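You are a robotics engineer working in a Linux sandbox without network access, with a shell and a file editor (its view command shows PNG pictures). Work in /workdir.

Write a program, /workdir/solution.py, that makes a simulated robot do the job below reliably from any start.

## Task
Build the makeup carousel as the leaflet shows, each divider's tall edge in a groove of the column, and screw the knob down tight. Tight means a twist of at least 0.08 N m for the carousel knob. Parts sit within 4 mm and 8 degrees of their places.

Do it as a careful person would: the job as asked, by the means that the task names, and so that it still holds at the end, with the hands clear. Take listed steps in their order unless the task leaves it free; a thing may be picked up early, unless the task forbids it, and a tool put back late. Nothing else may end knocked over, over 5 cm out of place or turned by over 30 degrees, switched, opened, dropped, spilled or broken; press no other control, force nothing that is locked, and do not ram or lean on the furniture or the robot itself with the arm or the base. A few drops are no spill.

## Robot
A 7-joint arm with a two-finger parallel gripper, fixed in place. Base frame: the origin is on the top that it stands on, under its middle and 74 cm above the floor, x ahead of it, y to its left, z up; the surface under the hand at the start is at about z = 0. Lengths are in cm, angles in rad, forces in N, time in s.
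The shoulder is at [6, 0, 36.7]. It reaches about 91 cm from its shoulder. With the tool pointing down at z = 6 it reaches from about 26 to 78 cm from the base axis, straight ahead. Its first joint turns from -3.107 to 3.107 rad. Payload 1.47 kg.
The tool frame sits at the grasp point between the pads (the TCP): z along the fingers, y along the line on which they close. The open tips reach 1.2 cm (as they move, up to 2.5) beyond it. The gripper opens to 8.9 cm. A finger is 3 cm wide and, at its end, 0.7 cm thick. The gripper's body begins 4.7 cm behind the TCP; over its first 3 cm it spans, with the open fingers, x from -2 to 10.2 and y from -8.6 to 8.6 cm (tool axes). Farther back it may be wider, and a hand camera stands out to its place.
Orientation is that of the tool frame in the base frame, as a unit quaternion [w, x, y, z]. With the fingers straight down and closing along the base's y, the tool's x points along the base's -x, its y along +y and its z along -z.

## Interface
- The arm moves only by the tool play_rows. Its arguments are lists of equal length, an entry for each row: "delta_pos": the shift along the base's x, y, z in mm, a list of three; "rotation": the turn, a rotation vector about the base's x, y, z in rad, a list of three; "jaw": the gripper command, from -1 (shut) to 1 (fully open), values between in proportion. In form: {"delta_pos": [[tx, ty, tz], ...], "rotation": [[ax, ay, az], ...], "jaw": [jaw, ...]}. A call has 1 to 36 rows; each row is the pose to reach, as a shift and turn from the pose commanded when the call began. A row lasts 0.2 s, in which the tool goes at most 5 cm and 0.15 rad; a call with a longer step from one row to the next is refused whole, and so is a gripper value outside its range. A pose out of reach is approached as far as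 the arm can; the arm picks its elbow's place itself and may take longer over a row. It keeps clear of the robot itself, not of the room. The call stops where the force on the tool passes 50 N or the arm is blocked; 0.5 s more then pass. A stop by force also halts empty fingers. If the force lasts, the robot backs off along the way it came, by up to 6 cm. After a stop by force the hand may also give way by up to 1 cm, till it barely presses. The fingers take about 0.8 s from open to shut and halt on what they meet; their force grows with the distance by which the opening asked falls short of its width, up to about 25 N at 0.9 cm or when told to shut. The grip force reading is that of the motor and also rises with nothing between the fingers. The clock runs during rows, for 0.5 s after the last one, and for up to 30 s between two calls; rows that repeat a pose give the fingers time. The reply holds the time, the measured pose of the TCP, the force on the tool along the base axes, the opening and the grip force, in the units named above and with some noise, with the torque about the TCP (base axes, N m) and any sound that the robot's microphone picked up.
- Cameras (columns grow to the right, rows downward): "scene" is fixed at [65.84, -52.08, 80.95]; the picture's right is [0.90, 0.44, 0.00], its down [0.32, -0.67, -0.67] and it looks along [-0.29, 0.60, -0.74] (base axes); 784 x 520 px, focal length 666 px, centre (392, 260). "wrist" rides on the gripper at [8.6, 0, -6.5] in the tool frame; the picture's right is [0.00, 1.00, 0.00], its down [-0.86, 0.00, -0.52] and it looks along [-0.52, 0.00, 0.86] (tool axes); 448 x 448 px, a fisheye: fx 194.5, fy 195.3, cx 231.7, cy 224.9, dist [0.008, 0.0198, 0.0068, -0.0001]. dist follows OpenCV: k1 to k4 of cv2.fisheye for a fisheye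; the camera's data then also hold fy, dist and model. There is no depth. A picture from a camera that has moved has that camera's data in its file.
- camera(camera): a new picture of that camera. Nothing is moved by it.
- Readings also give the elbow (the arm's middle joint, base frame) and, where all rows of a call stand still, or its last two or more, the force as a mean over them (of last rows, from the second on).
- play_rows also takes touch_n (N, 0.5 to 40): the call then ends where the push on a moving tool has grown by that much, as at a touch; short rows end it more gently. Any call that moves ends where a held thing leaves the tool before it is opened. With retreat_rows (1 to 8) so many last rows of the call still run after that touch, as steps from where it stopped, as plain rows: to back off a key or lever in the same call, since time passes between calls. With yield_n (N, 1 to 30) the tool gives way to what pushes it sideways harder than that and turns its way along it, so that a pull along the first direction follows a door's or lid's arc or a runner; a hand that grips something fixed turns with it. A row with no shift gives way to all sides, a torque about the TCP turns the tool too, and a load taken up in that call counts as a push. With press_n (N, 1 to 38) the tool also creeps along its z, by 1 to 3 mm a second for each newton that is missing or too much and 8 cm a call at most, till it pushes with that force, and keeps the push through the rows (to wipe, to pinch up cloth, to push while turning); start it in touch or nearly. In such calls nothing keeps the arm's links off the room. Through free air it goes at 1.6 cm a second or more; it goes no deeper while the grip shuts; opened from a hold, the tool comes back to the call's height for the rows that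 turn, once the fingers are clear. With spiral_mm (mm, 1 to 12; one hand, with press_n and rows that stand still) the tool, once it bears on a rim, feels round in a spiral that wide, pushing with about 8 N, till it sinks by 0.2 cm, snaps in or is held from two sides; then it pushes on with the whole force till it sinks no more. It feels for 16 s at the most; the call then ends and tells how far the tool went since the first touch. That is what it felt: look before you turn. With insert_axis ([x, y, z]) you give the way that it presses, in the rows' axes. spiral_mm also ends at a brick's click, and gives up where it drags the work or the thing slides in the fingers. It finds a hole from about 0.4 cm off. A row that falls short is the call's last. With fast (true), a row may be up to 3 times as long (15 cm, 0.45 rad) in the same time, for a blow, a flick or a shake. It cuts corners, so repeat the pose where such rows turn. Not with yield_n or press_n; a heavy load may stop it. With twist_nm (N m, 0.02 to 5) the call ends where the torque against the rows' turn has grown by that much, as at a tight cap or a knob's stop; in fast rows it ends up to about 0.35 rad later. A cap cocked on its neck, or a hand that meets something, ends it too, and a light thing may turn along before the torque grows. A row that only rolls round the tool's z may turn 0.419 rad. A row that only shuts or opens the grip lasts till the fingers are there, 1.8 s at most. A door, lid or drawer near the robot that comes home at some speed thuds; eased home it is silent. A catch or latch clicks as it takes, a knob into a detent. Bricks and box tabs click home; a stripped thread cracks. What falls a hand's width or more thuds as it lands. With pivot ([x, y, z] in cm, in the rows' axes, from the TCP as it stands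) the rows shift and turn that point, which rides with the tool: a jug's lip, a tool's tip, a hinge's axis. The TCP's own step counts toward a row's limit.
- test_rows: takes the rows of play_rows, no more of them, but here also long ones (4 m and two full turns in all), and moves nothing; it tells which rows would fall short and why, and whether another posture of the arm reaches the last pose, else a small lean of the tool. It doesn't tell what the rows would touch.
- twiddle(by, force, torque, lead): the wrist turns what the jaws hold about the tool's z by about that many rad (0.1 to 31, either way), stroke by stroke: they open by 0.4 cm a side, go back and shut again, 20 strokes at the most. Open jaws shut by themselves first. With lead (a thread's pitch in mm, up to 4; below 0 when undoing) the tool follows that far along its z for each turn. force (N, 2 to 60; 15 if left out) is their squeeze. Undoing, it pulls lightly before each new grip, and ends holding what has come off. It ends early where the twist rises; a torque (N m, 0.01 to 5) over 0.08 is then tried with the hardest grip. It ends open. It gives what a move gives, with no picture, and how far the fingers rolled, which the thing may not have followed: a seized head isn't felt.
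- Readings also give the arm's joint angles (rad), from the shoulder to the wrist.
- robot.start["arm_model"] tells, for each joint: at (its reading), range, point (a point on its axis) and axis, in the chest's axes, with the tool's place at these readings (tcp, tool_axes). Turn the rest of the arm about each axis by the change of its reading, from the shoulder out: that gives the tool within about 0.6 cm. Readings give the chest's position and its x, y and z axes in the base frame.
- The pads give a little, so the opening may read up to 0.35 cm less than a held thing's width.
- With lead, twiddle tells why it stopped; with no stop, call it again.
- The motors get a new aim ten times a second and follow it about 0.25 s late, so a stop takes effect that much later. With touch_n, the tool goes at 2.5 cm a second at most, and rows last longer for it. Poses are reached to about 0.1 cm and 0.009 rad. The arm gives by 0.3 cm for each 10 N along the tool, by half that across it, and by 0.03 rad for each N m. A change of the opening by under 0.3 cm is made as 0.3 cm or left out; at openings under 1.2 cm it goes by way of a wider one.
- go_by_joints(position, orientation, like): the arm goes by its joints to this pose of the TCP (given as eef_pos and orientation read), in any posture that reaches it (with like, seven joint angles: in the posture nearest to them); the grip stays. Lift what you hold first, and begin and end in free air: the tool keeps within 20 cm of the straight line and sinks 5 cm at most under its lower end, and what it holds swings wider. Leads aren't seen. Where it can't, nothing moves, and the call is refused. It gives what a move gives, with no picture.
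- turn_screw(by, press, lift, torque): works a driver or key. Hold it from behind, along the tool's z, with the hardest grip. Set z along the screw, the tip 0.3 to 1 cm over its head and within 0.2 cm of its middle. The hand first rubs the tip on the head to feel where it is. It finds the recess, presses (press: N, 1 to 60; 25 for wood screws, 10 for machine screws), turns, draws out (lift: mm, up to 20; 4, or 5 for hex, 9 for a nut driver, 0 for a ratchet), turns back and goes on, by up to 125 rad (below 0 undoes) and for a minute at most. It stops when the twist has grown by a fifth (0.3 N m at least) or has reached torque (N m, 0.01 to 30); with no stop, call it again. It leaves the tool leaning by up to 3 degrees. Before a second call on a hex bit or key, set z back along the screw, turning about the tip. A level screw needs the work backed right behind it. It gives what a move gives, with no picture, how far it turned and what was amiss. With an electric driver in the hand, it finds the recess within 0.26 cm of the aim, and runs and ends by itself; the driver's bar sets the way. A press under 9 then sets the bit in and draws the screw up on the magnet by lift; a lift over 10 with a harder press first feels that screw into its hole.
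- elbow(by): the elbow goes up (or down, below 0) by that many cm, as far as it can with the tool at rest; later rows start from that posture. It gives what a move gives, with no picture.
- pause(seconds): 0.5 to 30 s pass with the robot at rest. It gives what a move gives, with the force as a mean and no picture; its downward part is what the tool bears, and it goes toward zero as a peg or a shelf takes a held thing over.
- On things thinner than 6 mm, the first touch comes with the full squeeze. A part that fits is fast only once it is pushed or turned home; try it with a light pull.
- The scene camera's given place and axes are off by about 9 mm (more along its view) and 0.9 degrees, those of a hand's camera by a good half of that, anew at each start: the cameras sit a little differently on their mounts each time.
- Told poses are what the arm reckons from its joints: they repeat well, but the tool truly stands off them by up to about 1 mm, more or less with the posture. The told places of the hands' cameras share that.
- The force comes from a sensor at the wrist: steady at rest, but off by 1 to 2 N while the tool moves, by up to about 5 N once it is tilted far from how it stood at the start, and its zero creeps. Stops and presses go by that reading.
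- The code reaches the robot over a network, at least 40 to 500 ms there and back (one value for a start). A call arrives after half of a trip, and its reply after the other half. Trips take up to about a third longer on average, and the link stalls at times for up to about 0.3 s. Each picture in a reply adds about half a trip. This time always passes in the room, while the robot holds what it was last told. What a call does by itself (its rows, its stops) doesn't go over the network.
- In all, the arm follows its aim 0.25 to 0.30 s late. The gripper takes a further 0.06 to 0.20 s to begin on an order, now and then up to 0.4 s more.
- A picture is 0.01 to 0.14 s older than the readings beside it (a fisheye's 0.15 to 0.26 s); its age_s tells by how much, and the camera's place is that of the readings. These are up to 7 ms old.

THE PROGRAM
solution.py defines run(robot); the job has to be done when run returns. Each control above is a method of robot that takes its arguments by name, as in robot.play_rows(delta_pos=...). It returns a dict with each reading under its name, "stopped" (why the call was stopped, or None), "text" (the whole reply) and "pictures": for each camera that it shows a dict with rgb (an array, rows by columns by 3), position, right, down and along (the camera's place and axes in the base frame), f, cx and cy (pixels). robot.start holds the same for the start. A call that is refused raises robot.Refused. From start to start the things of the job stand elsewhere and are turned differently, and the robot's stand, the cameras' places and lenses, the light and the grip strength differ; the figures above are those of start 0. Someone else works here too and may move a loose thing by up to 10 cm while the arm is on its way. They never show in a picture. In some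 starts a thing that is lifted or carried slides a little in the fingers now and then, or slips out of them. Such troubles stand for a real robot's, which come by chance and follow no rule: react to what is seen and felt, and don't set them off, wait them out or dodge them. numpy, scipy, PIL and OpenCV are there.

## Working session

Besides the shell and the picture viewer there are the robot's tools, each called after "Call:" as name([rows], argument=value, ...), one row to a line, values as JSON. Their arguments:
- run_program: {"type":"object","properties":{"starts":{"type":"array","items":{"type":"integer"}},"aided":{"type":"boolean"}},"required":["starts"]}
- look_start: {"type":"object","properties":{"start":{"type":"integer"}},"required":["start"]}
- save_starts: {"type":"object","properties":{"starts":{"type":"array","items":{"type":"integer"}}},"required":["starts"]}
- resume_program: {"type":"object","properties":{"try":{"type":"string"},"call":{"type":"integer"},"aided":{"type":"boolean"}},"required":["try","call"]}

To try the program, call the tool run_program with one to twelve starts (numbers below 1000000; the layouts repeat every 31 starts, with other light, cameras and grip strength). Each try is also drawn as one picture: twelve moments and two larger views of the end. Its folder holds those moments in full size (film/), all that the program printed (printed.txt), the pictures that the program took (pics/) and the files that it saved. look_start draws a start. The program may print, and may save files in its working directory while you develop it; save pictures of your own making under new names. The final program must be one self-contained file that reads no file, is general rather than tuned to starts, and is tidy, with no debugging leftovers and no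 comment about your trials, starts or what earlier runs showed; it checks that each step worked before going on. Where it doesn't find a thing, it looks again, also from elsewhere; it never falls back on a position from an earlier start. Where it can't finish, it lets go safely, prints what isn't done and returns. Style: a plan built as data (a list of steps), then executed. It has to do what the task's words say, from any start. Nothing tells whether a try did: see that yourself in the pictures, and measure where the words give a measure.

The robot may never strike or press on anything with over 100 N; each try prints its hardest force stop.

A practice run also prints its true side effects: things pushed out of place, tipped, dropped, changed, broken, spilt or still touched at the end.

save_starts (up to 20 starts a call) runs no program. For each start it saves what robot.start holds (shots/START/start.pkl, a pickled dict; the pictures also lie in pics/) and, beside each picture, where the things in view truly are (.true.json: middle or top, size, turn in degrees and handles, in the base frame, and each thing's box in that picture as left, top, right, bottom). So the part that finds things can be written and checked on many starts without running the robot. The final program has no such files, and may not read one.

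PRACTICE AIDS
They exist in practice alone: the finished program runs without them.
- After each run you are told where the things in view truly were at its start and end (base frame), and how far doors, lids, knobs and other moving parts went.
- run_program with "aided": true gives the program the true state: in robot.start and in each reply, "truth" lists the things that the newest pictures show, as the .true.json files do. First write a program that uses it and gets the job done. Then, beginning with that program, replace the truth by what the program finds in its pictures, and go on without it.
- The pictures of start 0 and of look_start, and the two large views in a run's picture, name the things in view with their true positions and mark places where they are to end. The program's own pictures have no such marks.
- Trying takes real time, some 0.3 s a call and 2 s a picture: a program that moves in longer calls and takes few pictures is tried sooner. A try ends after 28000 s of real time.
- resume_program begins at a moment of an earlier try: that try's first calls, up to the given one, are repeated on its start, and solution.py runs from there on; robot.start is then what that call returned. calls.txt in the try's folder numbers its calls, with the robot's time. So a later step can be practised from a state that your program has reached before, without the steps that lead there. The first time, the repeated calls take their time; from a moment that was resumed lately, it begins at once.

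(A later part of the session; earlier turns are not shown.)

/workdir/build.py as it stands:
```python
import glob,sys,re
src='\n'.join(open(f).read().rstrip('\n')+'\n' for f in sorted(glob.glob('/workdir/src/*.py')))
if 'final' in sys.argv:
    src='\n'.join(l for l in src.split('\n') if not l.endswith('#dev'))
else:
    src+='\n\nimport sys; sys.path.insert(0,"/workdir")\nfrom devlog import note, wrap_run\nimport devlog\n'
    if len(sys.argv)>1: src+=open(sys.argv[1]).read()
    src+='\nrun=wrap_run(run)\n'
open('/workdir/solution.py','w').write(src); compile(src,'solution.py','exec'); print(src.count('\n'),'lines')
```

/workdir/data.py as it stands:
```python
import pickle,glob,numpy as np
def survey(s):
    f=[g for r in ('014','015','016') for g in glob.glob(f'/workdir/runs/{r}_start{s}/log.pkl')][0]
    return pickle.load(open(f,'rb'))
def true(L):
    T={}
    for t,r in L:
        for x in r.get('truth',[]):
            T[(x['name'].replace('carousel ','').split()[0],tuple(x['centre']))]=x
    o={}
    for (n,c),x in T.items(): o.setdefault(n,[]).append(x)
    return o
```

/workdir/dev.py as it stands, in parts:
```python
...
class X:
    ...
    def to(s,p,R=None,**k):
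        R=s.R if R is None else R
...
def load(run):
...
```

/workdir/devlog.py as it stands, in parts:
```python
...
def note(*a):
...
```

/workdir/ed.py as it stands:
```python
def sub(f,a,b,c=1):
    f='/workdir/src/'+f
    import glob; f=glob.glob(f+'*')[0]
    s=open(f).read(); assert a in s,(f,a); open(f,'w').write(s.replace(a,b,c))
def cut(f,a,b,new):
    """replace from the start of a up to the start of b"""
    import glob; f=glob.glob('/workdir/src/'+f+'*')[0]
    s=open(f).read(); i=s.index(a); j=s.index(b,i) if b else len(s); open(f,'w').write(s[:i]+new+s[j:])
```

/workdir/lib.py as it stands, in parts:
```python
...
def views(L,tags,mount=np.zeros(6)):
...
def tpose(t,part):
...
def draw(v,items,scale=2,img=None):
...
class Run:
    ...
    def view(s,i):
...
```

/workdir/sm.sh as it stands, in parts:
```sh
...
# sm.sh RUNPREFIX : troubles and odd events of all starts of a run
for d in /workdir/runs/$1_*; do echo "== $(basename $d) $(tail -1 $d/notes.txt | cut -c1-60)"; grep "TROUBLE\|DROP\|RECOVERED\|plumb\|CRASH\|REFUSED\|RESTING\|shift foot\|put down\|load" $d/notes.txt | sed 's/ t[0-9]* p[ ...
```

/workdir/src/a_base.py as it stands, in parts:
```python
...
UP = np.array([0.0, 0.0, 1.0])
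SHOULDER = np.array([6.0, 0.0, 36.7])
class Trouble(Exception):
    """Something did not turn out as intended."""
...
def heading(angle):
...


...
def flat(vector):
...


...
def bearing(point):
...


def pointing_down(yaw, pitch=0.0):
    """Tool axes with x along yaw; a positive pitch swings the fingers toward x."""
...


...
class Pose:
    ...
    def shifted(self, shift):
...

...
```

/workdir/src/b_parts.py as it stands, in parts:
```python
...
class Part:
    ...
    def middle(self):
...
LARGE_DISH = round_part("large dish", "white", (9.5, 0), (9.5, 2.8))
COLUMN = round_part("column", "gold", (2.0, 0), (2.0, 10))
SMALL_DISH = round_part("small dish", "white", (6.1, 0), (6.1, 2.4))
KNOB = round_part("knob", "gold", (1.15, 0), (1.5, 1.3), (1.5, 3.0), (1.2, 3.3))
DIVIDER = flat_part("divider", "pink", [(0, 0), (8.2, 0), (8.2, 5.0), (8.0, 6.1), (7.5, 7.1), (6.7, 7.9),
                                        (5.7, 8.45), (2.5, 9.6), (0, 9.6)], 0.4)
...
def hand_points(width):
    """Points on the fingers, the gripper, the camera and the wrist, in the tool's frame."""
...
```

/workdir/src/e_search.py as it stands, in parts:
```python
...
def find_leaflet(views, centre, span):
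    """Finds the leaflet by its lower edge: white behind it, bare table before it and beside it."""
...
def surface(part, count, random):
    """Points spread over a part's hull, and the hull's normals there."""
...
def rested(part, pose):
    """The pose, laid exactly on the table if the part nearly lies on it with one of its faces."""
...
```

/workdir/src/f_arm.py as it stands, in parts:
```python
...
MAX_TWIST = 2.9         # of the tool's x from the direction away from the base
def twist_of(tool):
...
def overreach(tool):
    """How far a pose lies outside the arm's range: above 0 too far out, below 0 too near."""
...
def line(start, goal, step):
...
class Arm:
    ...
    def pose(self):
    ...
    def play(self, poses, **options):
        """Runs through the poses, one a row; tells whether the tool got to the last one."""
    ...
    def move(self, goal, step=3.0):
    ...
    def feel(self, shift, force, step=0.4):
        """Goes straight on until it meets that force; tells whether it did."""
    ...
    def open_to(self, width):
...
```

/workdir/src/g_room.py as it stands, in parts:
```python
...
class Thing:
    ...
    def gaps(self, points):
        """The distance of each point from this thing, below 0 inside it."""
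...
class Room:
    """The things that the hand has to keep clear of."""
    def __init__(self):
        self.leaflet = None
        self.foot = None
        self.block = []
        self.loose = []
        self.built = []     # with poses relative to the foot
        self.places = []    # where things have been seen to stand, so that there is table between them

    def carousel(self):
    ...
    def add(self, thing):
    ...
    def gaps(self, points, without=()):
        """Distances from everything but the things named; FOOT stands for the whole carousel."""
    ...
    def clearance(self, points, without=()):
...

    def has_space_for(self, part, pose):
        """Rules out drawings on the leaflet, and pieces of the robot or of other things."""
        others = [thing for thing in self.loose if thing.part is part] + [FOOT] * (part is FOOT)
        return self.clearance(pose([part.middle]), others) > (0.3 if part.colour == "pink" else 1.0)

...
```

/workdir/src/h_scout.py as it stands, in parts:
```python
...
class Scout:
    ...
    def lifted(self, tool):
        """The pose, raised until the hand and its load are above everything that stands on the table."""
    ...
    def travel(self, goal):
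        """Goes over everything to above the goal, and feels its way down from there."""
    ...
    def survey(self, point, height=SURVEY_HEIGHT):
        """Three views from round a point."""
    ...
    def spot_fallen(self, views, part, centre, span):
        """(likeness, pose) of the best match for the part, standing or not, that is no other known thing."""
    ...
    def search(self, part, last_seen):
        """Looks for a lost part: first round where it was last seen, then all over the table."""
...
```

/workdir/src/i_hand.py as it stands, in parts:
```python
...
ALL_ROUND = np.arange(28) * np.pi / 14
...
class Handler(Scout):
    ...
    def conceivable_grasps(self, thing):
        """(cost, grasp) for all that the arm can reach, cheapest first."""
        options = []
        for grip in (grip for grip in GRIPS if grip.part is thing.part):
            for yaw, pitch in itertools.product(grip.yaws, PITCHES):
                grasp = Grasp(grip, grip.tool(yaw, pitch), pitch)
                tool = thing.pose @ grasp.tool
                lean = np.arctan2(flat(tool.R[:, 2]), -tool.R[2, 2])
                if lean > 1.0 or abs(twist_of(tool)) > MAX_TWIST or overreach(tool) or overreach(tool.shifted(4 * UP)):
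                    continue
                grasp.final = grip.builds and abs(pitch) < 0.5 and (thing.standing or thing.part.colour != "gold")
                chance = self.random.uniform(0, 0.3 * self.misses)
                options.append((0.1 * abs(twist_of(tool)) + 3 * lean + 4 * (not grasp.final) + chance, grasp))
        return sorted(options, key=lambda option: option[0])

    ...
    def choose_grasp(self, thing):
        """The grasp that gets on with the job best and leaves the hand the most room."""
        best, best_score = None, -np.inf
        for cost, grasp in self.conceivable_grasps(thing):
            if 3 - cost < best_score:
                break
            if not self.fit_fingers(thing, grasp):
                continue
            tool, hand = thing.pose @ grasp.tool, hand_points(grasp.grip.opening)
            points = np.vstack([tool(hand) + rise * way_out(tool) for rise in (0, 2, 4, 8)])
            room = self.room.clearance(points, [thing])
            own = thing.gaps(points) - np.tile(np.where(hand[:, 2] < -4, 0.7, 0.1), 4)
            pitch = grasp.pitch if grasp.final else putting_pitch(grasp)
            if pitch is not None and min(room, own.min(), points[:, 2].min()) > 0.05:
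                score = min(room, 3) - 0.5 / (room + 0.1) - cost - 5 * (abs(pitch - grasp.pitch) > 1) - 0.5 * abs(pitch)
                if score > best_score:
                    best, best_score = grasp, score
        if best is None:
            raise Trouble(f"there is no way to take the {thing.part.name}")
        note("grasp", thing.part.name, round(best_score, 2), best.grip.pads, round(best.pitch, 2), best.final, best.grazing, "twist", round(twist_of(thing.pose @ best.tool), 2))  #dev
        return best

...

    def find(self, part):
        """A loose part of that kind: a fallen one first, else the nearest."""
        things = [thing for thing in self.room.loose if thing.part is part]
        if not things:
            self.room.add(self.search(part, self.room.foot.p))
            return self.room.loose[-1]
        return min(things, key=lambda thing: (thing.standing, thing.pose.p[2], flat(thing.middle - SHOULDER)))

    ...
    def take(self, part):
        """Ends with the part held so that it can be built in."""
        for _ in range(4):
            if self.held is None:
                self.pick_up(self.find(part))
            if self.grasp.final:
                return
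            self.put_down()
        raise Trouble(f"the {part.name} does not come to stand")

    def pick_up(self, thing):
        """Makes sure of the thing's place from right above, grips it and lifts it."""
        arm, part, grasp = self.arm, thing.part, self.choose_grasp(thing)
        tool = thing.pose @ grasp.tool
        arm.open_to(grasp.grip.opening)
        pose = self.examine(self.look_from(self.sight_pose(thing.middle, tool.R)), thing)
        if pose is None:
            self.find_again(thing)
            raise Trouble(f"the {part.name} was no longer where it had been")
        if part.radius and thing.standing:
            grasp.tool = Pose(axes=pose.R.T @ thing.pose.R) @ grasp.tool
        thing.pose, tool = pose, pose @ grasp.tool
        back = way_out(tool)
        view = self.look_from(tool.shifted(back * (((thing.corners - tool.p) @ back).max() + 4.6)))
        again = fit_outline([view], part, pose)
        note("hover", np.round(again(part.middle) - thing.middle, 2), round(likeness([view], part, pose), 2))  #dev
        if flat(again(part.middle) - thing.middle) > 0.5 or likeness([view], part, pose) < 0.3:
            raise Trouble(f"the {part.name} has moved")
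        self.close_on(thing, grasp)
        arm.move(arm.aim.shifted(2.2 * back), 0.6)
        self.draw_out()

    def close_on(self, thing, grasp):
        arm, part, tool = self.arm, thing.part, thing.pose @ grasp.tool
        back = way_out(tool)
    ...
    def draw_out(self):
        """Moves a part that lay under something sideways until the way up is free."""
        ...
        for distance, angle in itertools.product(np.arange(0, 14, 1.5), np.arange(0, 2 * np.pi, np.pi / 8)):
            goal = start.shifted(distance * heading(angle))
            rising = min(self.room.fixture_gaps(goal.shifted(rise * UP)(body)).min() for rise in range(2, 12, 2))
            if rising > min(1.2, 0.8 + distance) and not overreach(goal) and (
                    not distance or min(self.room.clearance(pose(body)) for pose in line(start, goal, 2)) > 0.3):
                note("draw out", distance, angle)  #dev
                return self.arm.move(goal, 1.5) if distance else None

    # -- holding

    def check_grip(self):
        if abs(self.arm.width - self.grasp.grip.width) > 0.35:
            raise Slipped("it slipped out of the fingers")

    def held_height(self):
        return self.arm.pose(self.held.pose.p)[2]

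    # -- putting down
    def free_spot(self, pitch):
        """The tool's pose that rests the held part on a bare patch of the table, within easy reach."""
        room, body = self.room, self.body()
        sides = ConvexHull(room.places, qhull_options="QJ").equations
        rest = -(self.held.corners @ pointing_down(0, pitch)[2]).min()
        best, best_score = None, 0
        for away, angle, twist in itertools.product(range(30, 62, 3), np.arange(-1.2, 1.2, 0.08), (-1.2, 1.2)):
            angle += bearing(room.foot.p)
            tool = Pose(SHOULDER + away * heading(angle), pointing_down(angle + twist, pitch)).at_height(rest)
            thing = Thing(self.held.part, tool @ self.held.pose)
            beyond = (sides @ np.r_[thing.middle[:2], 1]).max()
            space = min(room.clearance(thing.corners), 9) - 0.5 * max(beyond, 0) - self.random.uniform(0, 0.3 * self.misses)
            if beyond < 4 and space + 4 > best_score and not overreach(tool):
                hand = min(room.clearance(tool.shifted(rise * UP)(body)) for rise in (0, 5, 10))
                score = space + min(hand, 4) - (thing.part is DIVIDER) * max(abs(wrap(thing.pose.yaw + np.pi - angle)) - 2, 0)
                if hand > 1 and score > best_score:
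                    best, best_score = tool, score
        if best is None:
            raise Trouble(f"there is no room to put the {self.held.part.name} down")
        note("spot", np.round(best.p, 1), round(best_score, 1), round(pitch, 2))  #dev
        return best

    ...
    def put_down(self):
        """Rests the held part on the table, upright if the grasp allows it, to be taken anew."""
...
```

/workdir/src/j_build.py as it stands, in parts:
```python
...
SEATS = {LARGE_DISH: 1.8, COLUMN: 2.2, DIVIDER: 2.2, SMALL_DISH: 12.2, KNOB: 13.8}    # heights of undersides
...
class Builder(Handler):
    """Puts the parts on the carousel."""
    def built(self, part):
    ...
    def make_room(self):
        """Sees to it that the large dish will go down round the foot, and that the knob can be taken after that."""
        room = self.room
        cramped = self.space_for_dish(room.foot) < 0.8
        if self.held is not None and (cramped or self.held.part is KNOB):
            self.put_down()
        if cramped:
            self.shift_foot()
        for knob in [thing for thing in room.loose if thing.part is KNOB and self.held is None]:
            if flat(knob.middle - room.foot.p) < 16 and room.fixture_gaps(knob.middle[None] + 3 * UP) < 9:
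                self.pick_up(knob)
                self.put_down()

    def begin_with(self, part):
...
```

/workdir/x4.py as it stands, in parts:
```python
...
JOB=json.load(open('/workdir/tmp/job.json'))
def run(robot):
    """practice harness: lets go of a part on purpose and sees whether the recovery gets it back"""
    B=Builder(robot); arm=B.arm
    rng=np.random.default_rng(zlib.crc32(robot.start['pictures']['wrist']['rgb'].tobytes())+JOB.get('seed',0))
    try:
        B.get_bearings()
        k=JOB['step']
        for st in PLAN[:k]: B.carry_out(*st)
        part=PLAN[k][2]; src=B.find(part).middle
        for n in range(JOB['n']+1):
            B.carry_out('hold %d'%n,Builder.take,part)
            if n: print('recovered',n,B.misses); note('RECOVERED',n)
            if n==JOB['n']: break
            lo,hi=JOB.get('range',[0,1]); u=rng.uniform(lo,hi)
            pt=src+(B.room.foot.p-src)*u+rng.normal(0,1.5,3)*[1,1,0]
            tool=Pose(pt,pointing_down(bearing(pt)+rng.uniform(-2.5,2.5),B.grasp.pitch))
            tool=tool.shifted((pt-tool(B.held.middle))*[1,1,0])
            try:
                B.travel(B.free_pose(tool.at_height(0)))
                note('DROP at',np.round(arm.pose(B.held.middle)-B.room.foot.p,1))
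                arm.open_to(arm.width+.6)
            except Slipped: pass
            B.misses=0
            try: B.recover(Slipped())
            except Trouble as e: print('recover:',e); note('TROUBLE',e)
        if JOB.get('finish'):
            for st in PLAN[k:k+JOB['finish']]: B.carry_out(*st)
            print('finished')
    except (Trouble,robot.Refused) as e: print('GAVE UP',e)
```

Call:
run_program(starts=[13,15,16,20], aided=true)

```text
start 13: the program ran to its end; ended at 309 s after 147 calls; force stops 0; side effects: none; picture: runs/026_start13/film.png
truly, at the start (base frame, cm): carousel foot middle [19.0, 39.8, 7.1], turned -87.0 degrees; large carousel dish middle [27.5, 60.7, 1.4], turned 94.0 degrees; grooved column middle [46.4, 56.4, 5.0], turned -120.0 degrees; carousel divider middle [23.0, 26.3, 5.4], turned -150.0 degrees; carousel divider middle [25.5, 22.0, 5.4], turned -150.0 degrees; carousel divider middle [28.0, 17.7, 5.4], turned -150.0 degrees; small carousel dish middle [44.8, 3.9, 1.2], turned 87.0 degrees; carousel knob middle [36.4, 34.6, 1.7], turned 14.0 degrees; slotted block middle [25.5, 22.0, 1.1], turned -60.0 degrees; leaflet middle [65.4, 36.7, 13.3], turned -88.0 degrees
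truly, at the end (base frame, cm): carousel foot middle [19.0, 39.8, 7.1], turned -87.0 degrees; large carousel dish middle [19.1, 39.8, 3.2], turned 95.0 degrees; grooved column middle [19.0, 39.8, 7.2], turned -96.0 degrees; carousel divider middle [23.0, 26.3, 5.4], turned -150.0 degrees; carousel divider middle [25.6, 21.7, 5.4], turned -150.0 degrees; carousel divider middle [16.8, 14.0, 0.2], turned 120.0 degrees; small carousel dish middle [44.8, 3.9, 1.2], turned 87.0 degrees; carousel knob middle [36.4, 34.6, 1.7], turned 14.0 degrees; slotted block middle [25.5, 22.0, 1.1], turned -60.0 degrees; leaflet middle [65.4, 36.7, 13.3], turned -88.0 degrees
hold 1: there is no way to take the divider
hold 1: there is no way to take the divider
hold 1: there is no way to take the divider
hold 1: there is no way to take the divider
hold 1: there is no way to take the divider
hold 1: there is no way to take the divider
hold 1: there is no way to take the divider
hold 1: there is no way to take the divider
hold 1: there is no way to take the divider
GAVE UP there is no way to take the divider

start 15: the program ran to its end; ended at 371 s after 200 calls; force stops 0; side effects: none; picture: runs/026_start15/film.png
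truly, at the start (base frame, cm): carousel foot middle [50.5, 4.3, 7.1], turned 161.0 degrees; large carousel dish middle [26.4, 14.9, 1.4], turned 121.0 degrees; grooved column middle [46.8, 21.7, 5.0], turned -57.0 degrees; carousel divider middle [54.8, -19.9, 5.4], turned -124.0 degrees; carousel divider middle [59.0, -22.7, 5.4], turned -124.0 degrees; carousel divider middle [63.2, -25.4, 5.4], turned -124.0 degrees; small carousel dish middle [69.9, -6.5, 1.2], turned -133.0 degrees; carousel knob middle [35.7, -21.8, 1.7], turned 173.0 degrees; slotted block middle [59.0, -22.7, 1.1], turned -34.0 degrees
truly, at the end (base frame, cm): carousel foot middle [50.5, 4.3, 7.1], turned 161.0 degrees; large carousel dish middle [50.5, 4.3, 3.2], turned 90.0 degrees; grooved column middle [50.5, 4.3, 7.2], turned -43.0 degrees; carousel divider middle [58.7, -13.0, 0.2], turned -140.0 degrees; carousel divider middle [58.8, -22.7, 5.4], turned -123.0 degrees; carousel divider middle [63.1, -25.3, 5.4], turned -123.0 degrees; small carousel dish middle [69.9, -6.5, 1.2], turned -133.0 degrees; carousel knob middle [35.7, -21.8, 1.7], turned 173.0 degrees; slotted block middle [58.9, -22.6, 1.1], turned -33.0 degrees; leaflet middle [63.0, 29.0, 13.3], turned -44.0 degrees
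recovered 1 0
hold 2: there is no way to take the divider
hold 2: there is no way to take the divider
hold 2: there is no way to take the divider
hold 2: there is no way to take the divider
hold 2: there is no way to take the divider
hold 2: there is no way to take the divider
hold 2: there is no way to take the divider
hold 2: there is no way to take the divider
hold 2: there is no way to take the divider
GAVE UP there is no way to take the divider

start 16: the program ran to its end; ended at 610 s after 262 calls; force stops 0; side effects: none; picture: runs/026_start16/film.png
truly, at the start (base frame, cm): carousel foot middle [52.0, 5.1, 7.1], turned -111.0 degrees; large carousel dish middle [23.7, 13.2, 1.4], turned 147.0 degrees; grooved column middle [30.9, 28.6, 5.0], turned -157.0 degrees; carousel divider middle [47.5, -20.4, 5.4], turned -134.0 degrees; carousel divider middle [51.1, -23.9, 5.4], turned -134.0 degrees; carousel divider middle [54.7, -27.3, 5.4], turned -134.0 degrees; small carousel dish middle [72.6, -11.3, 1.2], turned 177.0 degrees; carousel knob middle [34.1, 2.3, 1.7], turned 100.0 degrees; slotted block middle [51.1, -23.9, 1.1], turned -44.0 degrees
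truly, at the end (base frame, cm): carousel foot middle [52.0, 5.1, 7.1], turned -111.0 degrees; large carousel dish middle [52.0, 5.0, 3.2], turned 70.0 degrees; grooved column middle [52.1, 5.1, 7.2], turned -160.0 degrees; carousel divider middle [47.7, -13.9, 1.8], turned 43.0 degrees; carousel divider middle [50.8, -23.6, 5.4], turned -134.0 degrees; carousel divider middle [54.5, -27.2, 5.4], turned -134.0 degrees; small carousel dish middle [72.6, -11.3, 1.2], turned 177.0 degrees; carousel knob middle [34.1, 2.3, 1.7], turned 100.0 degrees; slotted block middle [50.9, -23.7, 1.1], turned -44.0 degrees; leaflet middle [69.2, 23.9, 13.3], turned -45.0 degrees
recovered 1 0
recovered 2 0
hold 3: there is no way to take the divider
hold 3: there is no way to take the divider
hold 3: there is no way to take the divider
hold 3: there is no way to take the divider
hold 3: there is no way to take the divider
hold 3: there is no way to take the divider
hold 3: there is no way to take the divider
hold 3: there is no way to take the divider
hold 3: there is no way to take the divider
GAVE UP there is no way to take the divider

start 20: the program ran to its end; ended at 419 s after 190 calls; force stops 0; side effects: none; picture: runs/026_start20/film.png
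truly, at the start (base frame, cm): carousel foot middle [53.3, 4.1, 7.1], turned 142.0 degrees; large carousel dish middle [24.0, 12.9, 1.4], turned 146.0 degrees; grooved column middle [38.2, -1.2, 5.0], turned 32.0 degrees; carousel divider middle [53.1, -17.9, 5.4], turned -125.0 degrees; carousel divider middle [57.2, -20.8, 5.4], turned -125.0 degrees; carousel divider middle [61.3, -23.7, 5.4], turned -125.0 degrees; small carousel dish middle [70.8, -12.5, 1.2], turned -98.0 degrees; carousel knob middle [30.3, -3.9, 1.7], turned -11.0 degrees; slotted block middle [57.2, -20.8, 1.1], turned -35.0 degrees
truly, at the end (base frame, cm): carousel foot middle [53.3, 4.1, 7.1], turned 142.0 degrees; large carousel dish middle [53.3, 4.1, 3.2], turned 144.0 degrees; grooved column middle [53.3, 4.1, 7.2], turned 78.0 degrees; carousel divider middle [53.6, -16.5, 2.4], turned -124.0 degrees; carousel divider middle [57.1, -20.7, 5.4], turned -125.0 degrees; carousel divider middle [61.2, -23.6, 5.4], turned -124.0 degrees; small carousel dish middle [70.8, -12.5, 1.2], turned -98.0 degrees; carousel knob middle [30.3, -3.9, 1.7], turned -11.0 degrees; slotted block middle [57.1, -20.7, 1.1], turned -34.0 degrees
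put the large dish over the rod: the large dish has moved
put the large dish over the rod: the large dish was no longer where it had been
hold 1: there is no way to take the divider
hold 1: there is no way to take the divider
hold 1: there is no way to take the divider
hold 1: there is no way to take the divider
hold 1: there is no way to take the divider
hold 1: there is no way to take the divider
hold 1: there is no way to take the divider
hold 1: there is no way to take the divider
hold 1: there is no way to take the divider
GAVE UP there is no way to take the divider
```

```bash
cd /workdir; for s in 13 15 16 20; do echo == $s; grep "DROP\|RECOV\|plumb\|RESTING\|put down\|gripped 8\|hover" runs/026_start$s/notes.txt | sed 's/ t[0-9]* p[0-9]*\]/]/; s/  */ /g; s/array//g; s/RESTING.*EST (/EST (/' | tail -n +4 | cut -c1-130; done; python - <<'EOF'
from lib import *
ims=[]
for s in (13,15,16,20):
    R=Run(f'026_start{s}'); i=[i for i,l in enumerate(R.L) if l[0]=='camera'][-2]
    ims.append(draw(R.view(i),[],1)[20:340,40:408])
cv2.imwrite('tmp/o.png',np.vstack([np.hstack(ims[:2]),np.hstack(ims[2:])]))
EOF
```

```text
== 13
[109] DROP at [ 6.2 -17.8 21.7]
[131] EST (([16.83, 14.09, 0.2 ]), ([-0., -1., 0.]))
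== 15
[125] DROP at [ 2.4 -12.6 21.3]
[147] EST (([52.94, -8.19, 4.8 ]), ([0., 0., 1.]))
[157] hover [ 0.03 0.01 -0. ] 0.74
[160] RECOVERED 1
[162] DROP at [ 6.4 -16.7 21.7]
[184] EST (([ 58.74, -12.88, 0.2 ]), ([ 0., -1., 0.]))
== 16
[126] DROP at [ -5. -16.3 21.2]
[148] EST (([42.45, -8.93, 0.2 ]), ([ 0., -1., 0.]))
[157] hover [-0.16 0.12 0. ] 0.83
[161] gripped 8.24 [-0.29 0.01 0.06]
[168] plumb [0.5 0.1] [0.18 0.09 0.04] 0.98
[171] TRUE plumb 1 [0.9, 10.5] [-0.09 0.04 -0.13]
[172] put down [39.85 22.18 0.17] [-0. -0.002 1. ]
[185] hover [-0.2 -0.11 -0. ] 0.82
[188] RECOVERED 1
[190] DROP at [ -2.4 -17.8 21.7]
[212] EST (([ 49.64, -12.96, 4.8 ]), ([ 0., -0., 1.]))
[220] hover [ 0.03 -0.12 0. ] 0.86
[223] RECOVERED 2
[224] DROP at [ -0.6 -13.2 21.8]
[246] EST (([ 47.85, -13.97, 2.03]), ([-0.07, 0.94, 0.32]))
== 20
[113] hover [-0.12 -0.02 0. ] 0.8
[147] hover [-0.01 0.01 0. ] 0.88
[152] DROP at [-2.8 -9.9 21.2]
[174] EST (([ 53.51, -16.29, 2.42]), ([ 0.04, -1. , 0.01]))
```

View /workdir/tmp/o.png

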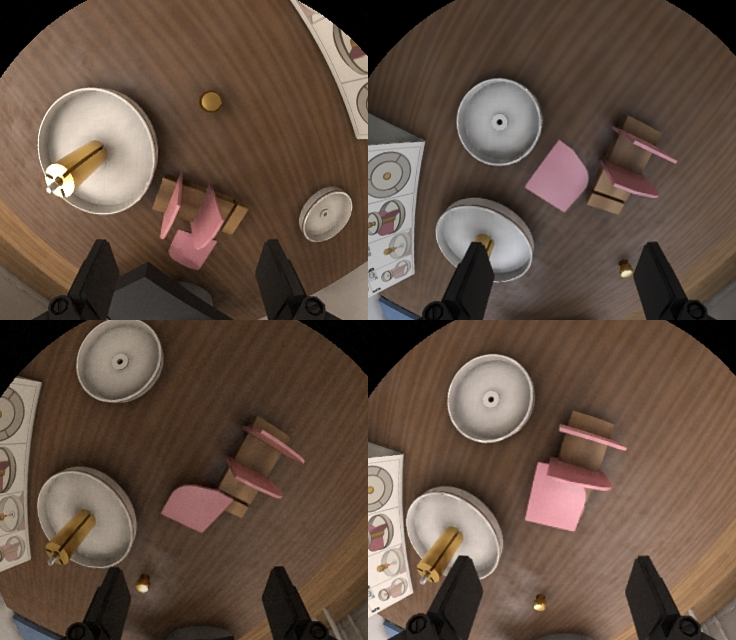

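```bash
cd /workdir && python - <<'EOF'
from ed import *
sub('g_room','''        self.places = []    # where things have been seen to stand, so that there is table between them
''','''        self.places = [np.zeros(2)]     # where things have been seen to stand: there is table between them
''')
sub('g_room','''    def has_space_for(''','''    def beyond(self, point):
        """How far a point lies outside the part of the table that is known to be there."""
        return max((ConvexHull(self.places, qhull_options="QJ").equations @ np.r_[point[:2], 1]).max(), 0)

    def has_space_for(''')
sub('i_hand','''        sides = ConvexHull(room.places, qhull_options="QJ").equations
''','')
sub('i_hand','''            beyond = (sides @ np.r_[thing.middle[:2], 1]).max()
''','''            beyond = room.beyond(thing.middle)
''')
sub('i_hand','0.5 * max(beyond, 0)','0.5 * beyond')
sub('i_hand','''        """The grasp that gets on with the job best and leaves the hand the most room."""''','''        """The grasp that gets on with the job best and leaves the hand the most room, or None."""''')
sub('i_hand','''        if best is None:
            raise Trouble(f"there is no way to take the {thing.part.name}")
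        note("grasp", thing.part.name, round(best_score, 2), best.grip.pads, round(best.pitch, 2), best.final, best.grazing, "twist", round(twist_of(thing.pose @ best.tool), 2))  #dev
''','''        note("grasp", thing.part.name, round(best_score, 2), *([best.grip.pads, round(best.pitch, 2), best.final, best.grazing, "twist", round(twist_of(thing.pose @ best.tool), 2)] if best else []))  #dev
''')
cut('i_hand','    def find(self, part):','        tool = thing.pose @ grasp.tool\n        arm.open_to(grasp.grip.opening)','''    def loose(self, part):
        """The loose parts of that kind: fallen ones first, then the nearest."""
        if all(thing.part is not part for thing in self.room.loose):
            self.room.add(self.search(part, self.room.foot.p))
        return sorted((thing for thing in self.room.loose if thing.part is part),
                      key=lambda thing: (thing.standing, thing.pose.p[2], flat(thing.middle - SHOULDER)))

    def find_again(self, thing):
        self.room.loose.remove(thing)
        self.room.add(self.search(thing.part, thing.middle))

    def take(self, part):
        """Ends with the part held so that it can be built in."""
        for _ in range(5):
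            if self.held is not None and not self.grasp.final:
                self.put_down()
            if self.held is None and not any(self.pick_up(thing) or self.drag(thing) for thing in self.loose(part)):
                break
            if self.held is not None and self.grasp.final:
                return
        raise Trouble(f"no way was found to take the {part.name}")

    def pick_up(self, thing):
        """Makes sure of the thing's place from right above, grips it and lifts it; tells whether there is a grasp."""
        arm, part, grasp = self.arm, thing.part, self.choose_grasp(thing)
        if grasp is None:
            return False
''')
sub('i_hand','''        self.draw_out()

    def close_on''','''        self.draw_out()
        return True

    def close_on''')
sub('i_hand','''    # -- holding
''','''    # -- dragging what can't be gripped where it lies

    def touches(self, thing):
        """Free poses of the shut hand with its fingertips on top of the thing, the best first."""
        hand, options = hand_points(0), []
        for offset in [np.zeros(3)] + [3 * heading(angle) for angle in ALL_ROUND[::4]]:
            plumb_line = (thing.middle + offset) * [1, 1, 0] + np.outer(np.arange(16, 0, -0.1), UP)
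            for point, twist, pitch in itertools.product(plumb_line[thing.gaps(plumb_line) < 0][:1],
                                                         np.arange(-2.5, 2.6, 0.5), (0, -0.4, 0.4, -0.8, 0.8)):
                axes = pointing_down(bearing(point) + twist, pitch)
                tool = Pose(point - axes @ [0, 0, 2.45] + UP * (0.3 + 1.5 * abs(pitch)), axes)
                room = 0 if overreach(tool) else min(
                    self.room.clearance(tool(hand) + rise * UP, [thing]) for rise in (0, 4, 8))
                if room > 0.5 and tool(hand)[:, 2].min() > 0:
                    cost = 2 * abs(pitch) + 0.5 * flat(offset) + self.random.uniform(0, 0.2 + 0.3 * self.misses)
                    options.append((cost - min(room, 2), tool))
        return [tool for _, tool in sorted(options, key=lambda option: option[0])]

    def drags(self, thing):
        """Shifts that bring the thing into the open and scrape along few others, the best first."""
        room, points = self.room, thing.pose(surface(thing.part, 150, self.random)[0]) + 0.5 * UP

        def score(shift):
            end = (thing.middle + shift) * [1, 1, 0]
            scraped = sum(np.mean(room.gaps(points + share * shift, [thing]) < 0.4) * flat(shift) / 12
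                          for share in np.linspace(0.1, 1, 12))
            awkward = max(abs(flat(end - SHOULDER) - 46) - 16, 0) + room.beyond(end)
            space = room.clearance(end + np.outer([1, 4, 8], UP), [thing])
            return min(space, 11) - 15 * scraped - 0.6 * awkward - 0.1 * flat(shift)

        shifts = sorted((far * heading(angle) for far in (5, 10, 15) for angle in ALL_ROUND), key=score, reverse=True)
        note("drags", [(np.round(s[:2]).tolist(), round(score(s), 1)) for s in shifts[:3]])  #dev
        return shifts[:20]

    def drag(self, thing):
        """Slides a thing into the open under the shut fingertips; tells whether there is a way to."""
        arm, hand, touches = self.arm, hand_points(0), self.touches(thing)[:25]
        for shift, tool in itertools.product(self.drags(thing), touches):
            way = [tool.shifted(share * shift) for share in (1, 0.5, 0.75, 0.25)]
            if all(not overreach(pose) and abs(twist_of(pose)) < MAX_TWIST
                   and self.room.clearance(pose(hand), [thing]) > 0.3 for pose in way):
                break
        else:
            return False
        note("drag", np.round(shift, 1), np.round(tool.p, 1), np.round(tool.R[:, 2], 2))  #dev
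        arm.open_to(0)
        self.travel(tool.shifted(1.5 * UP))
        if arm.feel(-4 * UP, 3, 0.2):
            arm.play(line(arm.aim, arm.aim.shifted(shift), 0.75), press_n=5, touch_n=15, insert_axis=[0, 0, -1])
            arm.aim = arm.pose
        arm.move(self.lifted(arm.aim), 2)
        self.find_again(thing)
        return True

    # -- holding
''')
sub('j_build','''                self.pick_up(knob)
                self.put_down()
''','''                if self.pick_up(knob):
                    self.put_down()
''')
s=open('x4.py').read().replace("B.find(part).middle","B.loose(part)[0].middle"); open('x4.py','w').write(s)
EOF
cat > t3.py <<'EOF'
import lib,sys,time
from lib import *
lib.note=lambda *a: print('  ',*a)
class FA: width=8.9
for s in (13,15,16,20):
    R=Run(f'026_start{s}'); T=true(survey(s)); B=Builder.__new__(Builder); B.room=r=Room(); B.random=np.random.default_rng(0); B.misses=0; B.held=None; B.arm=FA()
    r.foot=Pose([*T['foot'][0]['centre'][:2],0]); r.places.append(r.foot.p[:2])
    V=views(survey(s),('survey',),pickle.load(open('tmp/mounts.pkl','rb'))[s]); r.leaflet=find_leaflet(V,np.mean([v.tool.p for v in V],0),60)
    for k,p in (('large',LARGE_DISH),('grooved',COLUMN),('divider',DIVIDER),('small',SMALL_DISH),('knob',KNOB)):
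        for t in T.get(k,[]): r.add(Thing(p,tpose(t,p)))
    for p in (LARGE_DISH,COLUMN,DIVIDER):
        th=B.loose(p)[0]; r.loose.remove(th)
        if p is not DIVIDER: r.built.append(Thing(p,Pose([0,0,SEATS[p]])))
    I=[i for i,l in enumerate(R.L) if l[0]=='camera'][-3:]; V=[R.view(i) for i in I]
    c=np.mean([v.tool.p for v in V],0)
    sc,P=B.spot_fallen(V,DIVIDER,c*[1,1,0.1],20); th=Thing(DIVIDER,rested(DIVIDER,P)); r.add(th)
    t0=time.time(); B.choose_grasp(th); t1=time.time(); to=B.touches(th); t2=time.time(); dr=B.drags(th); t3=time.time()
    print(s,np.round(th.middle,1),len(to),[round(x,1) for x in (t1-t0,t2-t1,t3-t2)])
    th.pose=th.pose.shifted(dr[0]); B.choose_grasp(th)
EOF
python t3.py 2>&1 | grep -v matches
```

```text
   grasp divider -inf
   drags [([12.0, -9.0], np.float64(3.8)), ([9.0, -12.0], np.float64(3.7)), ([-7.0, 14.0], np.float64(1.4))]
13 [16.8 14.1  0.2] 18 [0.4, 1.4, 0.7]
   grasp divider -6.35 (0, 4.1, 3.8) -1.57 False True twist 0.31
   grasp divider -inf
   drags [([-15.0, 0.0], np.float64(5.3)), ([-5.0, 2.0], np.float64(4.8)), ([-4.0, 3.0], np.float64(4.7))]
15 [ 58.7 -12.9   0.2] 136 [0.4, 3.0, 0.7]
   grasp divider -4.96 (0, -4.1, 3.8) 1.26 False True twist -0.56
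   grasp divider -inf
   drags [([-15.0, 0.0], np.float64(9.5)), ([-10.0, 2.0], np.float64(9.3)), ([-9.0, 4.0], np.float64(9.2))]
16 [ 47.9 -14.    2.1] 268 [0.4, 3.2, 0.7]
   grasp divider -2.0 (0, 4.1, 3.8) 1.26 False False twist -0.37
   grasp divider -inf
   drags [([-15.0, 3.0], np.float64(9.5)), ([-15.0, 0.0], np.float64(8.7)), ([-14.0, 7.0], np.float64(8.2))]
20 [ 53.5 -16.3   2.5] 146 [0.6, 3.2, 0.7]
   grasp divider -3.77 (0, -4.1, 3.8) 1.26 False False twist -0.22
```

```bash
cd /workdir && python - <<'EOF'
from ed import *
cut('i_hand','    def loose(self, part):','    def find_again','''    def loose(self, part):
        """The loose parts of that kind, fallen ones first, then the nearest; one on the carousel comes alone."""
        room = self.room
        if all(thing.part is not part for thing in room.loose):
            room.add(self.search(part, room.foot.p))
        things = sorted((thing for thing in room.loose if thing.part is part),
                        key=lambda thing: (thing.standing, thing.pose.p[2], flat(thing.middle - SHOULDER)))
        return [thing for thing in things if flat(thing.middle - room.foot.p) < 11] or things

''')
sub('i_hand','''            if self.held is None and not any(self.pick_up(thing) or self.drag(thing) for thing in self.loose(part)):
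                break
''','''            if self.held is None:
                things = self.loose(part)
                if not any(map(self.pick_up, things)) and not any(map(self.drag, things)):
                    break
''')
s=open('x4.py').read()
s=s.replace("            if n: print","            hide=[]\n            if n: print")
s=s.replace("        for n in range(JOB['n']+1):","        if JOB.get('only'):\n            first=B.loose(part)[0]; others=[t for t in B.room.loose if t.part is part and t is not first]; ol=B.loose\n            B.loose=lambda p: [t for t in ol(p) if t not in others] or [B.room.add(B.search(p,B.room.foot.p)) or B.room.loose[-1]]\n        for n in range(JOB['n']+1):")
open('x4.py','w').write(s)
EOF
echo '{"step":2,"n":4,"range":[0.1,0.7],"only":1}' > tmp/job.json; python build.py x4.py; cat > sm.sh <<'EOF'
#!/bin/bash
# sm.sh RUNPREFIX : troubles and odd events of all starts of a run
for d in /workdir/runs/$1*; do echo "== $(basename $d)"; grep "TROUBLE\|CRASH\|REFUSED\|RESTING\|shift foot\|put down\|load\|DROP\|RECOVERED\|plumb\|] drag \|gripped 8" $d/notes.txt | sed 's/ t[0-9]* p[0-9]*\]/]/; s/  */ /g; s/array//g; s/RESTING divider.*EST (/EST (/' | uniq -f1 | cut -c1-${2:-150} | head -${3:-30}; done
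EOF
```

```text
1844 lines
```

Call:
run_program(starts=[13,15,16,20,12,14], aided=true)

```text
start 13: the program ran to its end; ended at 3398 s after 1292 calls; force stops 0; side effects: mc divider2 is still touched; picture: runs/027_start13/film.png
truly, at the start (base frame, cm): carousel foot middle [19.0, 39.8, 7.1], turned -87.0 degrees; large carousel dish middle [27.5, 60.7, 1.4], turned 94.0 degrees; grooved column middle [46.4, 56.4, 5.0], turned -120.0 degrees; carousel divider middle [23.0, 26.3, 5.4], turned -150.0 degrees; carousel divider middle [25.5, 22.0, 5.4], turned -150.0 degrees; carousel divider middle [28.0, 17.7, 5.4], turned -150.0 degrees; small carousel dish middle [44.8, 3.9, 1.2], turned 87.0 degrees; carousel knob middle [36.4, 34.6, 1.7], turned 14.0 degrees; slotted block middle [25.5, 22.0, 1.1], turned -60.0 degrees; leaflet middle [65.4, 36.7, 13.3], turned -88.0 degrees
truly, at the end (base frame, cm): large carousel dish middle [19.0, 39.7, 3.2], turned 98.0 degrees; grooved column middle [18.9, 39.8, 7.2], turned -98.0 degrees; carousel divider middle [23.0, 26.4, 5.4], turned -150.0 degrees; carousel divider middle [25.9, 22.3, 5.4], turned -150.0 degrees; carousel divider middle [36.7, 52.4, 7.0], turned -144.0 degrees; small carousel dish middle [44.8, 3.9, 1.2], turned 87.0 degrees; carousel knob middle [36.4, 34.6, 1.7], turned 14.0 degrees; leaflet middle [65.4, 36.7, 13.3], turned -88.0 degrees; slotted block middle [25.5, 22.0, 1.1], turned -60.0 degrees
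hold 1: the divider has moved
hold 1: the divider was no longer where it had been
hold 1: the divider was no longer where it had been
hold 1: it slipped out of the fingers
hold 1: the divider was no longer where it had been
hold 1: the divider was no longer where it had been
hold 1: it slipped out of the fingers
recovered 1 7
hold 2: it slipped out of the fingers
hold 2: the divider was no longer where it had been
recovered 2 2
hold 3: no way was found to take the divider
hold 3: no way was found to take the divider
hold 3: it slipped out of the fingers
hold 3: it slipped out of the fingers
hold 3: the divider was no longer where it had been
hold 3: it slipped out of the fingers
recovered 3 6
hold 4: the hand met something on its way down
hold 4: the hand met something on its way down
hold 4: the divider was no longer where it had been
hold 4: the hand met something on its way down
recovered 4 4

start 15: the program ran to its end; ended at 2487 s after 1015 calls; force stops 0; side effects: mc divider0 is still touched; picture: runs/027_start15/film.png
truly, at the start (base frame, cm): carousel foot middle [50.5, 4.3, 7.1], turned 161.0 degrees; large carousel dish middle [26.4, 14.9, 1.4], turned 121.0 degrees; grooved column middle [46.8, 21.7, 5.0], turned -57.0 degrees; carousel divider middle [54.8, -19.9, 5.4], turned -124.0 degrees; carousel divider middle [59.0, -22.7, 5.4], turned -124.0 degrees; carousel divider middle [63.2, -25.4, 5.4], turned -124.0 degrees; small carousel dish middle [69.9, -6.5, 1.2], turned -133.0 degrees; carousel knob middle [35.7, -21.8, 1.7], turned 173.0 degrees; slotted block middle [59.0, -22.7, 1.1], turned -34.0 degrees
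truly, at the end (base frame, cm): carousel foot middle [50.5, 4.3, 7.1], turned 161.0 degrees; large carousel dish middle [50.6, 4.3, 3.2], turned 161.0 degrees; grooved column middle [50.6, 4.2, 7.2], turned 17.0 degrees; carousel divider middle [37.5, 19.0, 7.0], turned -126.0 degrees; carousel divider middle [58.8, -22.5, 5.4], turned -123.0 degrees; carousel divider middle [63.0, -25.2, 5.4], turned -123.0 degrees; small carousel dish middle [69.9, -6.5, 1.2], turned -133.0 degrees; leaflet middle [63.0, 29.0, 13.3], turned -44.0 degrees
hold 1: no way was found to take the divider
hold 1: no way was found to take the divider
recovered 1 2
hold 2: it slipped out of the fingers
hold 2: it slipped out of the fingers
hold 2: it slipped out of the fingers
hold 2: it slipped out of the fingers
recovered 2 4
hold 3: the divider was no longer where it had been
recovered 3 1
recovered 4 0

start 16: the program ran to its end; ended at 1750 s after 653 calls; force stops 0; side effects: mc divider0 is still touched; picture: runs/027_start16/film.png
truly, at the start (base frame, cm): carousel foot middle [52.0, 5.1, 7.1], turned -111.0 degrees; large carousel dish middle [23.7, 13.2, 1.4], turned 147.0 degrees; grooved column middle [30.9, 28.6, 5.0], turned -157.0 degrees; carousel divider middle [47.5, -20.4, 5.4], turned -134.0 degrees; carousel divider middle [51.1, -23.9, 5.4], turned -134.0 degrees; carousel divider middle [54.7, -27.3, 5.4], turned -134.0 degrees; small carousel dish middle [72.6, -11.3, 1.2], turned 177.0 degrees; carousel knob middle [34.1, 2.3, 1.7], turned 100.0 degrees; slotted block middle [51.1, -23.9, 1.1], turned -44.0 degrees
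truly, at the end (base frame, cm): carousel foot middle [52.0, 5.0, 7.1], turned -111.0 degrees; large carousel dish middle [52.0, 5.0, 3.2], turned 2.0 degrees; grooved column middle [52.1, 5.1, 7.2], turned 53.0 degrees; carousel divider middle [32.1, -16.5, 7.0], turned 123.0 degrees; carousel divider middle [50.7, -23.8, 5.4], turned -133.0 degrees; carousel divider middle [54.6, -27.4, 5.4], turned -133.0 degrees; small carousel dish middle [72.6, -11.3, 1.2], turned 177.0 degrees; carousel knob middle [34.1, 2.3, 1.7], turned 100.0 degrees; slotted block middle [51.0, -24.0, 1.1], turned -43.0 degrees
recovered 1 0
recovered 2 0
recovered 3 0
hold 4: no way was found to take the divider
hold 4: the divider was no longer where it had been
recovered 4 2

start 20: the program ran to its end; ended at 4720 s after 1634 calls; force stops 0; side effects: none; picture: runs/027_start20/film.png
truly, at the start (base frame, cm): carousel foot middle [53.3, 4.1, 7.1], turned 142.0 degrees; large carousel dish middle [24.0, 12.9, 1.4], turned 146.0 degrees; grooved column middle [38.2, -1.2, 5.0], turned 32.0 degrees; carousel divider middle [53.1, -17.9, 5.4], turned -125.0 degrees; carousel divider middle [57.2, -20.8, 5.4], turned -125.0 degrees; carousel divider middle [61.3, -23.7, 5.4], turned -125.0 degrees; small carousel dish middle [70.8, -12.5, 1.2], turned -98.0 degrees; carousel knob middle [30.3, -3.9, 1.7], turned -11.0 degrees; slotted block middle [57.2, -20.8, 1.1], turned -35.0 degrees
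truly, at the end (base frame, cm): carousel foot middle [53.3, 4.1, 7.1], turned 142.0 degrees; large carousel dish middle [53.3, 4.1, 3.2], turned 23.0 degrees; grooved column middle [53.2, 4.2, 7.2], turned 69.0 degrees; carousel divider middle [57.0, 0.4, 6.1], turned 144.0 degrees; carousel divider middle [56.9, -21.5, 5.4], turned -124.0 degrees; carousel divider middle [61.2, -23.6, 5.4], turned -124.0 degrees; small carousel dish middle [70.8, -12.5, 1.2], turned -98.0 degrees; carousel knob middle [30.3, -3.9, 1.7], turned -11.0 degrees; leaflet middle [61.9, 27.9, 13.3], turned -42.0 degrees; slotted block middle [57.0, -20.8, 1.1], turned -34.0 degrees
hold 1: it slipped out of the fingers
recovered 1 1
hold 2: it slipped out of the fingers
recovered 2 1
hold 3: it slipped out of the fingers
recovered 3 1
hold 4: no way was found to take the divider
hold 4: no way was found to take the divider
hold 4: no way was found to take the divider
hold 4: no way was found to take the divider
hold 4: no way was found to take the divider
hold 4: no way was found to take the divider
hold 4: no way was found to take the divider
hold 4: no way was found to take the divider
hold 4: no way was found to take the divider
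GAVE UP no way was found to take the divider

start 12: the program ran to its end; ended at 1761 s after 754 calls; force stops 0; side effects: mc divider0 is still touched; picture: runs/027_start12/film.png
truly, at the start (base frame, cm): carousel foot middle [40.3, 2.4, 7.1], turned 140.0 degrees; large carousel dish middle [24.6, 24.4, 1.4], turned 164.0 degrees; grooved column middle [49.8, 10.6, 5.0], turned 7.0 degrees; carousel divider middle [42.5, -15.6, 5.4], turned -106.0 degrees; carousel divider middle [47.4, -17.0, 5.4], turned -106.0 degrees; carousel divider middle [52.2, -18.3, 5.4], turned -106.0 degrees; small carousel dish middle [58.4, -6.5, 1.2], turned -146.0 degrees; carousel knob middle [43.7, 18.6, 1.7], turned -107.0 degrees; slotted block middle [47.4, -17.0, 1.1], turned -16.0 degrees
truly, at the end (base frame, cm): carousel foot middle [39.5, 3.5, 7.1], turned 141.0 degrees; large carousel dish middle [39.6, 3.5, 3.2], turned 78.0 degrees; grooved column middle [39.4, 3.4, 7.2], turned -4.0 degrees; carousel divider middle [39.4, -2.6, 22.4], turned -118.0 degrees; carousel divider middle [47.3, -17.9, 5.4], turned -99.0 degrees; carousel divider middle [52.3, -18.7, 5.4], turned -99.0 degrees; small carousel dish middle [58.4, -6.5, 1.2], turned -146.0 degrees; carousel knob middle [44.2, 18.7, 1.7], turned -119.0 degrees; slotted block middle [47.3, -18.0, 1.1], turned -8.0 degrees; leaflet middle [55.9, 28.5, 13.3], turned -44.0 degrees
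put the large dish over the rod: the large dish has moved
hold 1: the fingers did not close on the divider
hold 1: the arm was stopped (None)
hold 1: the divider was no longer where it had been
hold 1: the divider was no longer where it had been
hold 1: the divider was no longer where it had been
hold 1: the divider was no longer where it had been
hold 1: it slipped out of the fingers
hold 1: it slipped out of the fingers
recovered 1 8
recovered 2 0
hold 3: it slipped out of the fingers
hold 3: it slipped out of the fingers
recovered 3 2
GAVE UP it found no way there; nothing moved

start 14: the program ran to its end; ended at 689 s after 308 calls; force stops 0; side effects: mc column is still touched; picture: runs/027_start14/film.png
truly, at the start (base frame, cm): carousel foot middle [53.1, 8.7, 7.1], turned -26.0 degrees; large carousel dish middle [25.4, 16.7, 1.4], turned 154.0 degrees; grooved column middle [38.2, -6.6, 5.0], turned -100.0 degrees; carousel divider middle [50.0, -14.3, 5.4], turned -151.0 degrees; carousel divider middle [52.4, -18.6, 5.4], turned -151.0 degrees; carousel divider middle [54.9, -23.0, 5.4], turned -151.0 degrees; small carousel dish middle [74.0, -12.7, 1.2], turned -177.0 degrees; carousel knob middle [57.5, -9.6, 1.7], turned -32.0 degrees; slotted block middle [52.4, -18.6, 1.1], turned -61.0 degrees
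truly, at the end (base frame, cm): carousel foot middle [40.6, 13.2, 7.1], turned -19.0 degrees; large carousel dish middle [40.5, 13.3, 3.2], turned 152.0 degrees; grooved column middle [40.7, 13.3, 7.2], turned -18.0 degrees; carousel divider middle [35.0, 13.7, 4.7], turned -167.0 degrees; carousel divider middle [52.4, -18.6, 5.4], turned -151.0 degrees; carousel divider middle [54.9, -22.9, 5.4], turned -151.0 degrees; small carousel dish middle [74.0, -12.7, 1.2], turned -177.0 degrees; carousel knob middle [57.5, -9.6, 1.7], turned -32.0 degrees; leaflet middle [69.9, 21.7, 13.3], turned -44.0 degrees; slotted block middle [52.4, -18.6, 1.1], turned -61.0 degrees
hold 1: it slipped out of the fingers
hold 1: the divider was no longer where it had been
hold 1: the fingers met something on the way to the divider
hold 1: the fingers met something on the way to the divider
hold 1: the fingers met something on the way to the divider
hold 1: the fingers met something on the way to the divider
hold 1: the fingers met something on the way to the divider
hold 1: the fingers met something on the way to the divider
hold 1: the fingers met something on the way to the divider
GAVE UP the fingers met something on the way to the divider
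```

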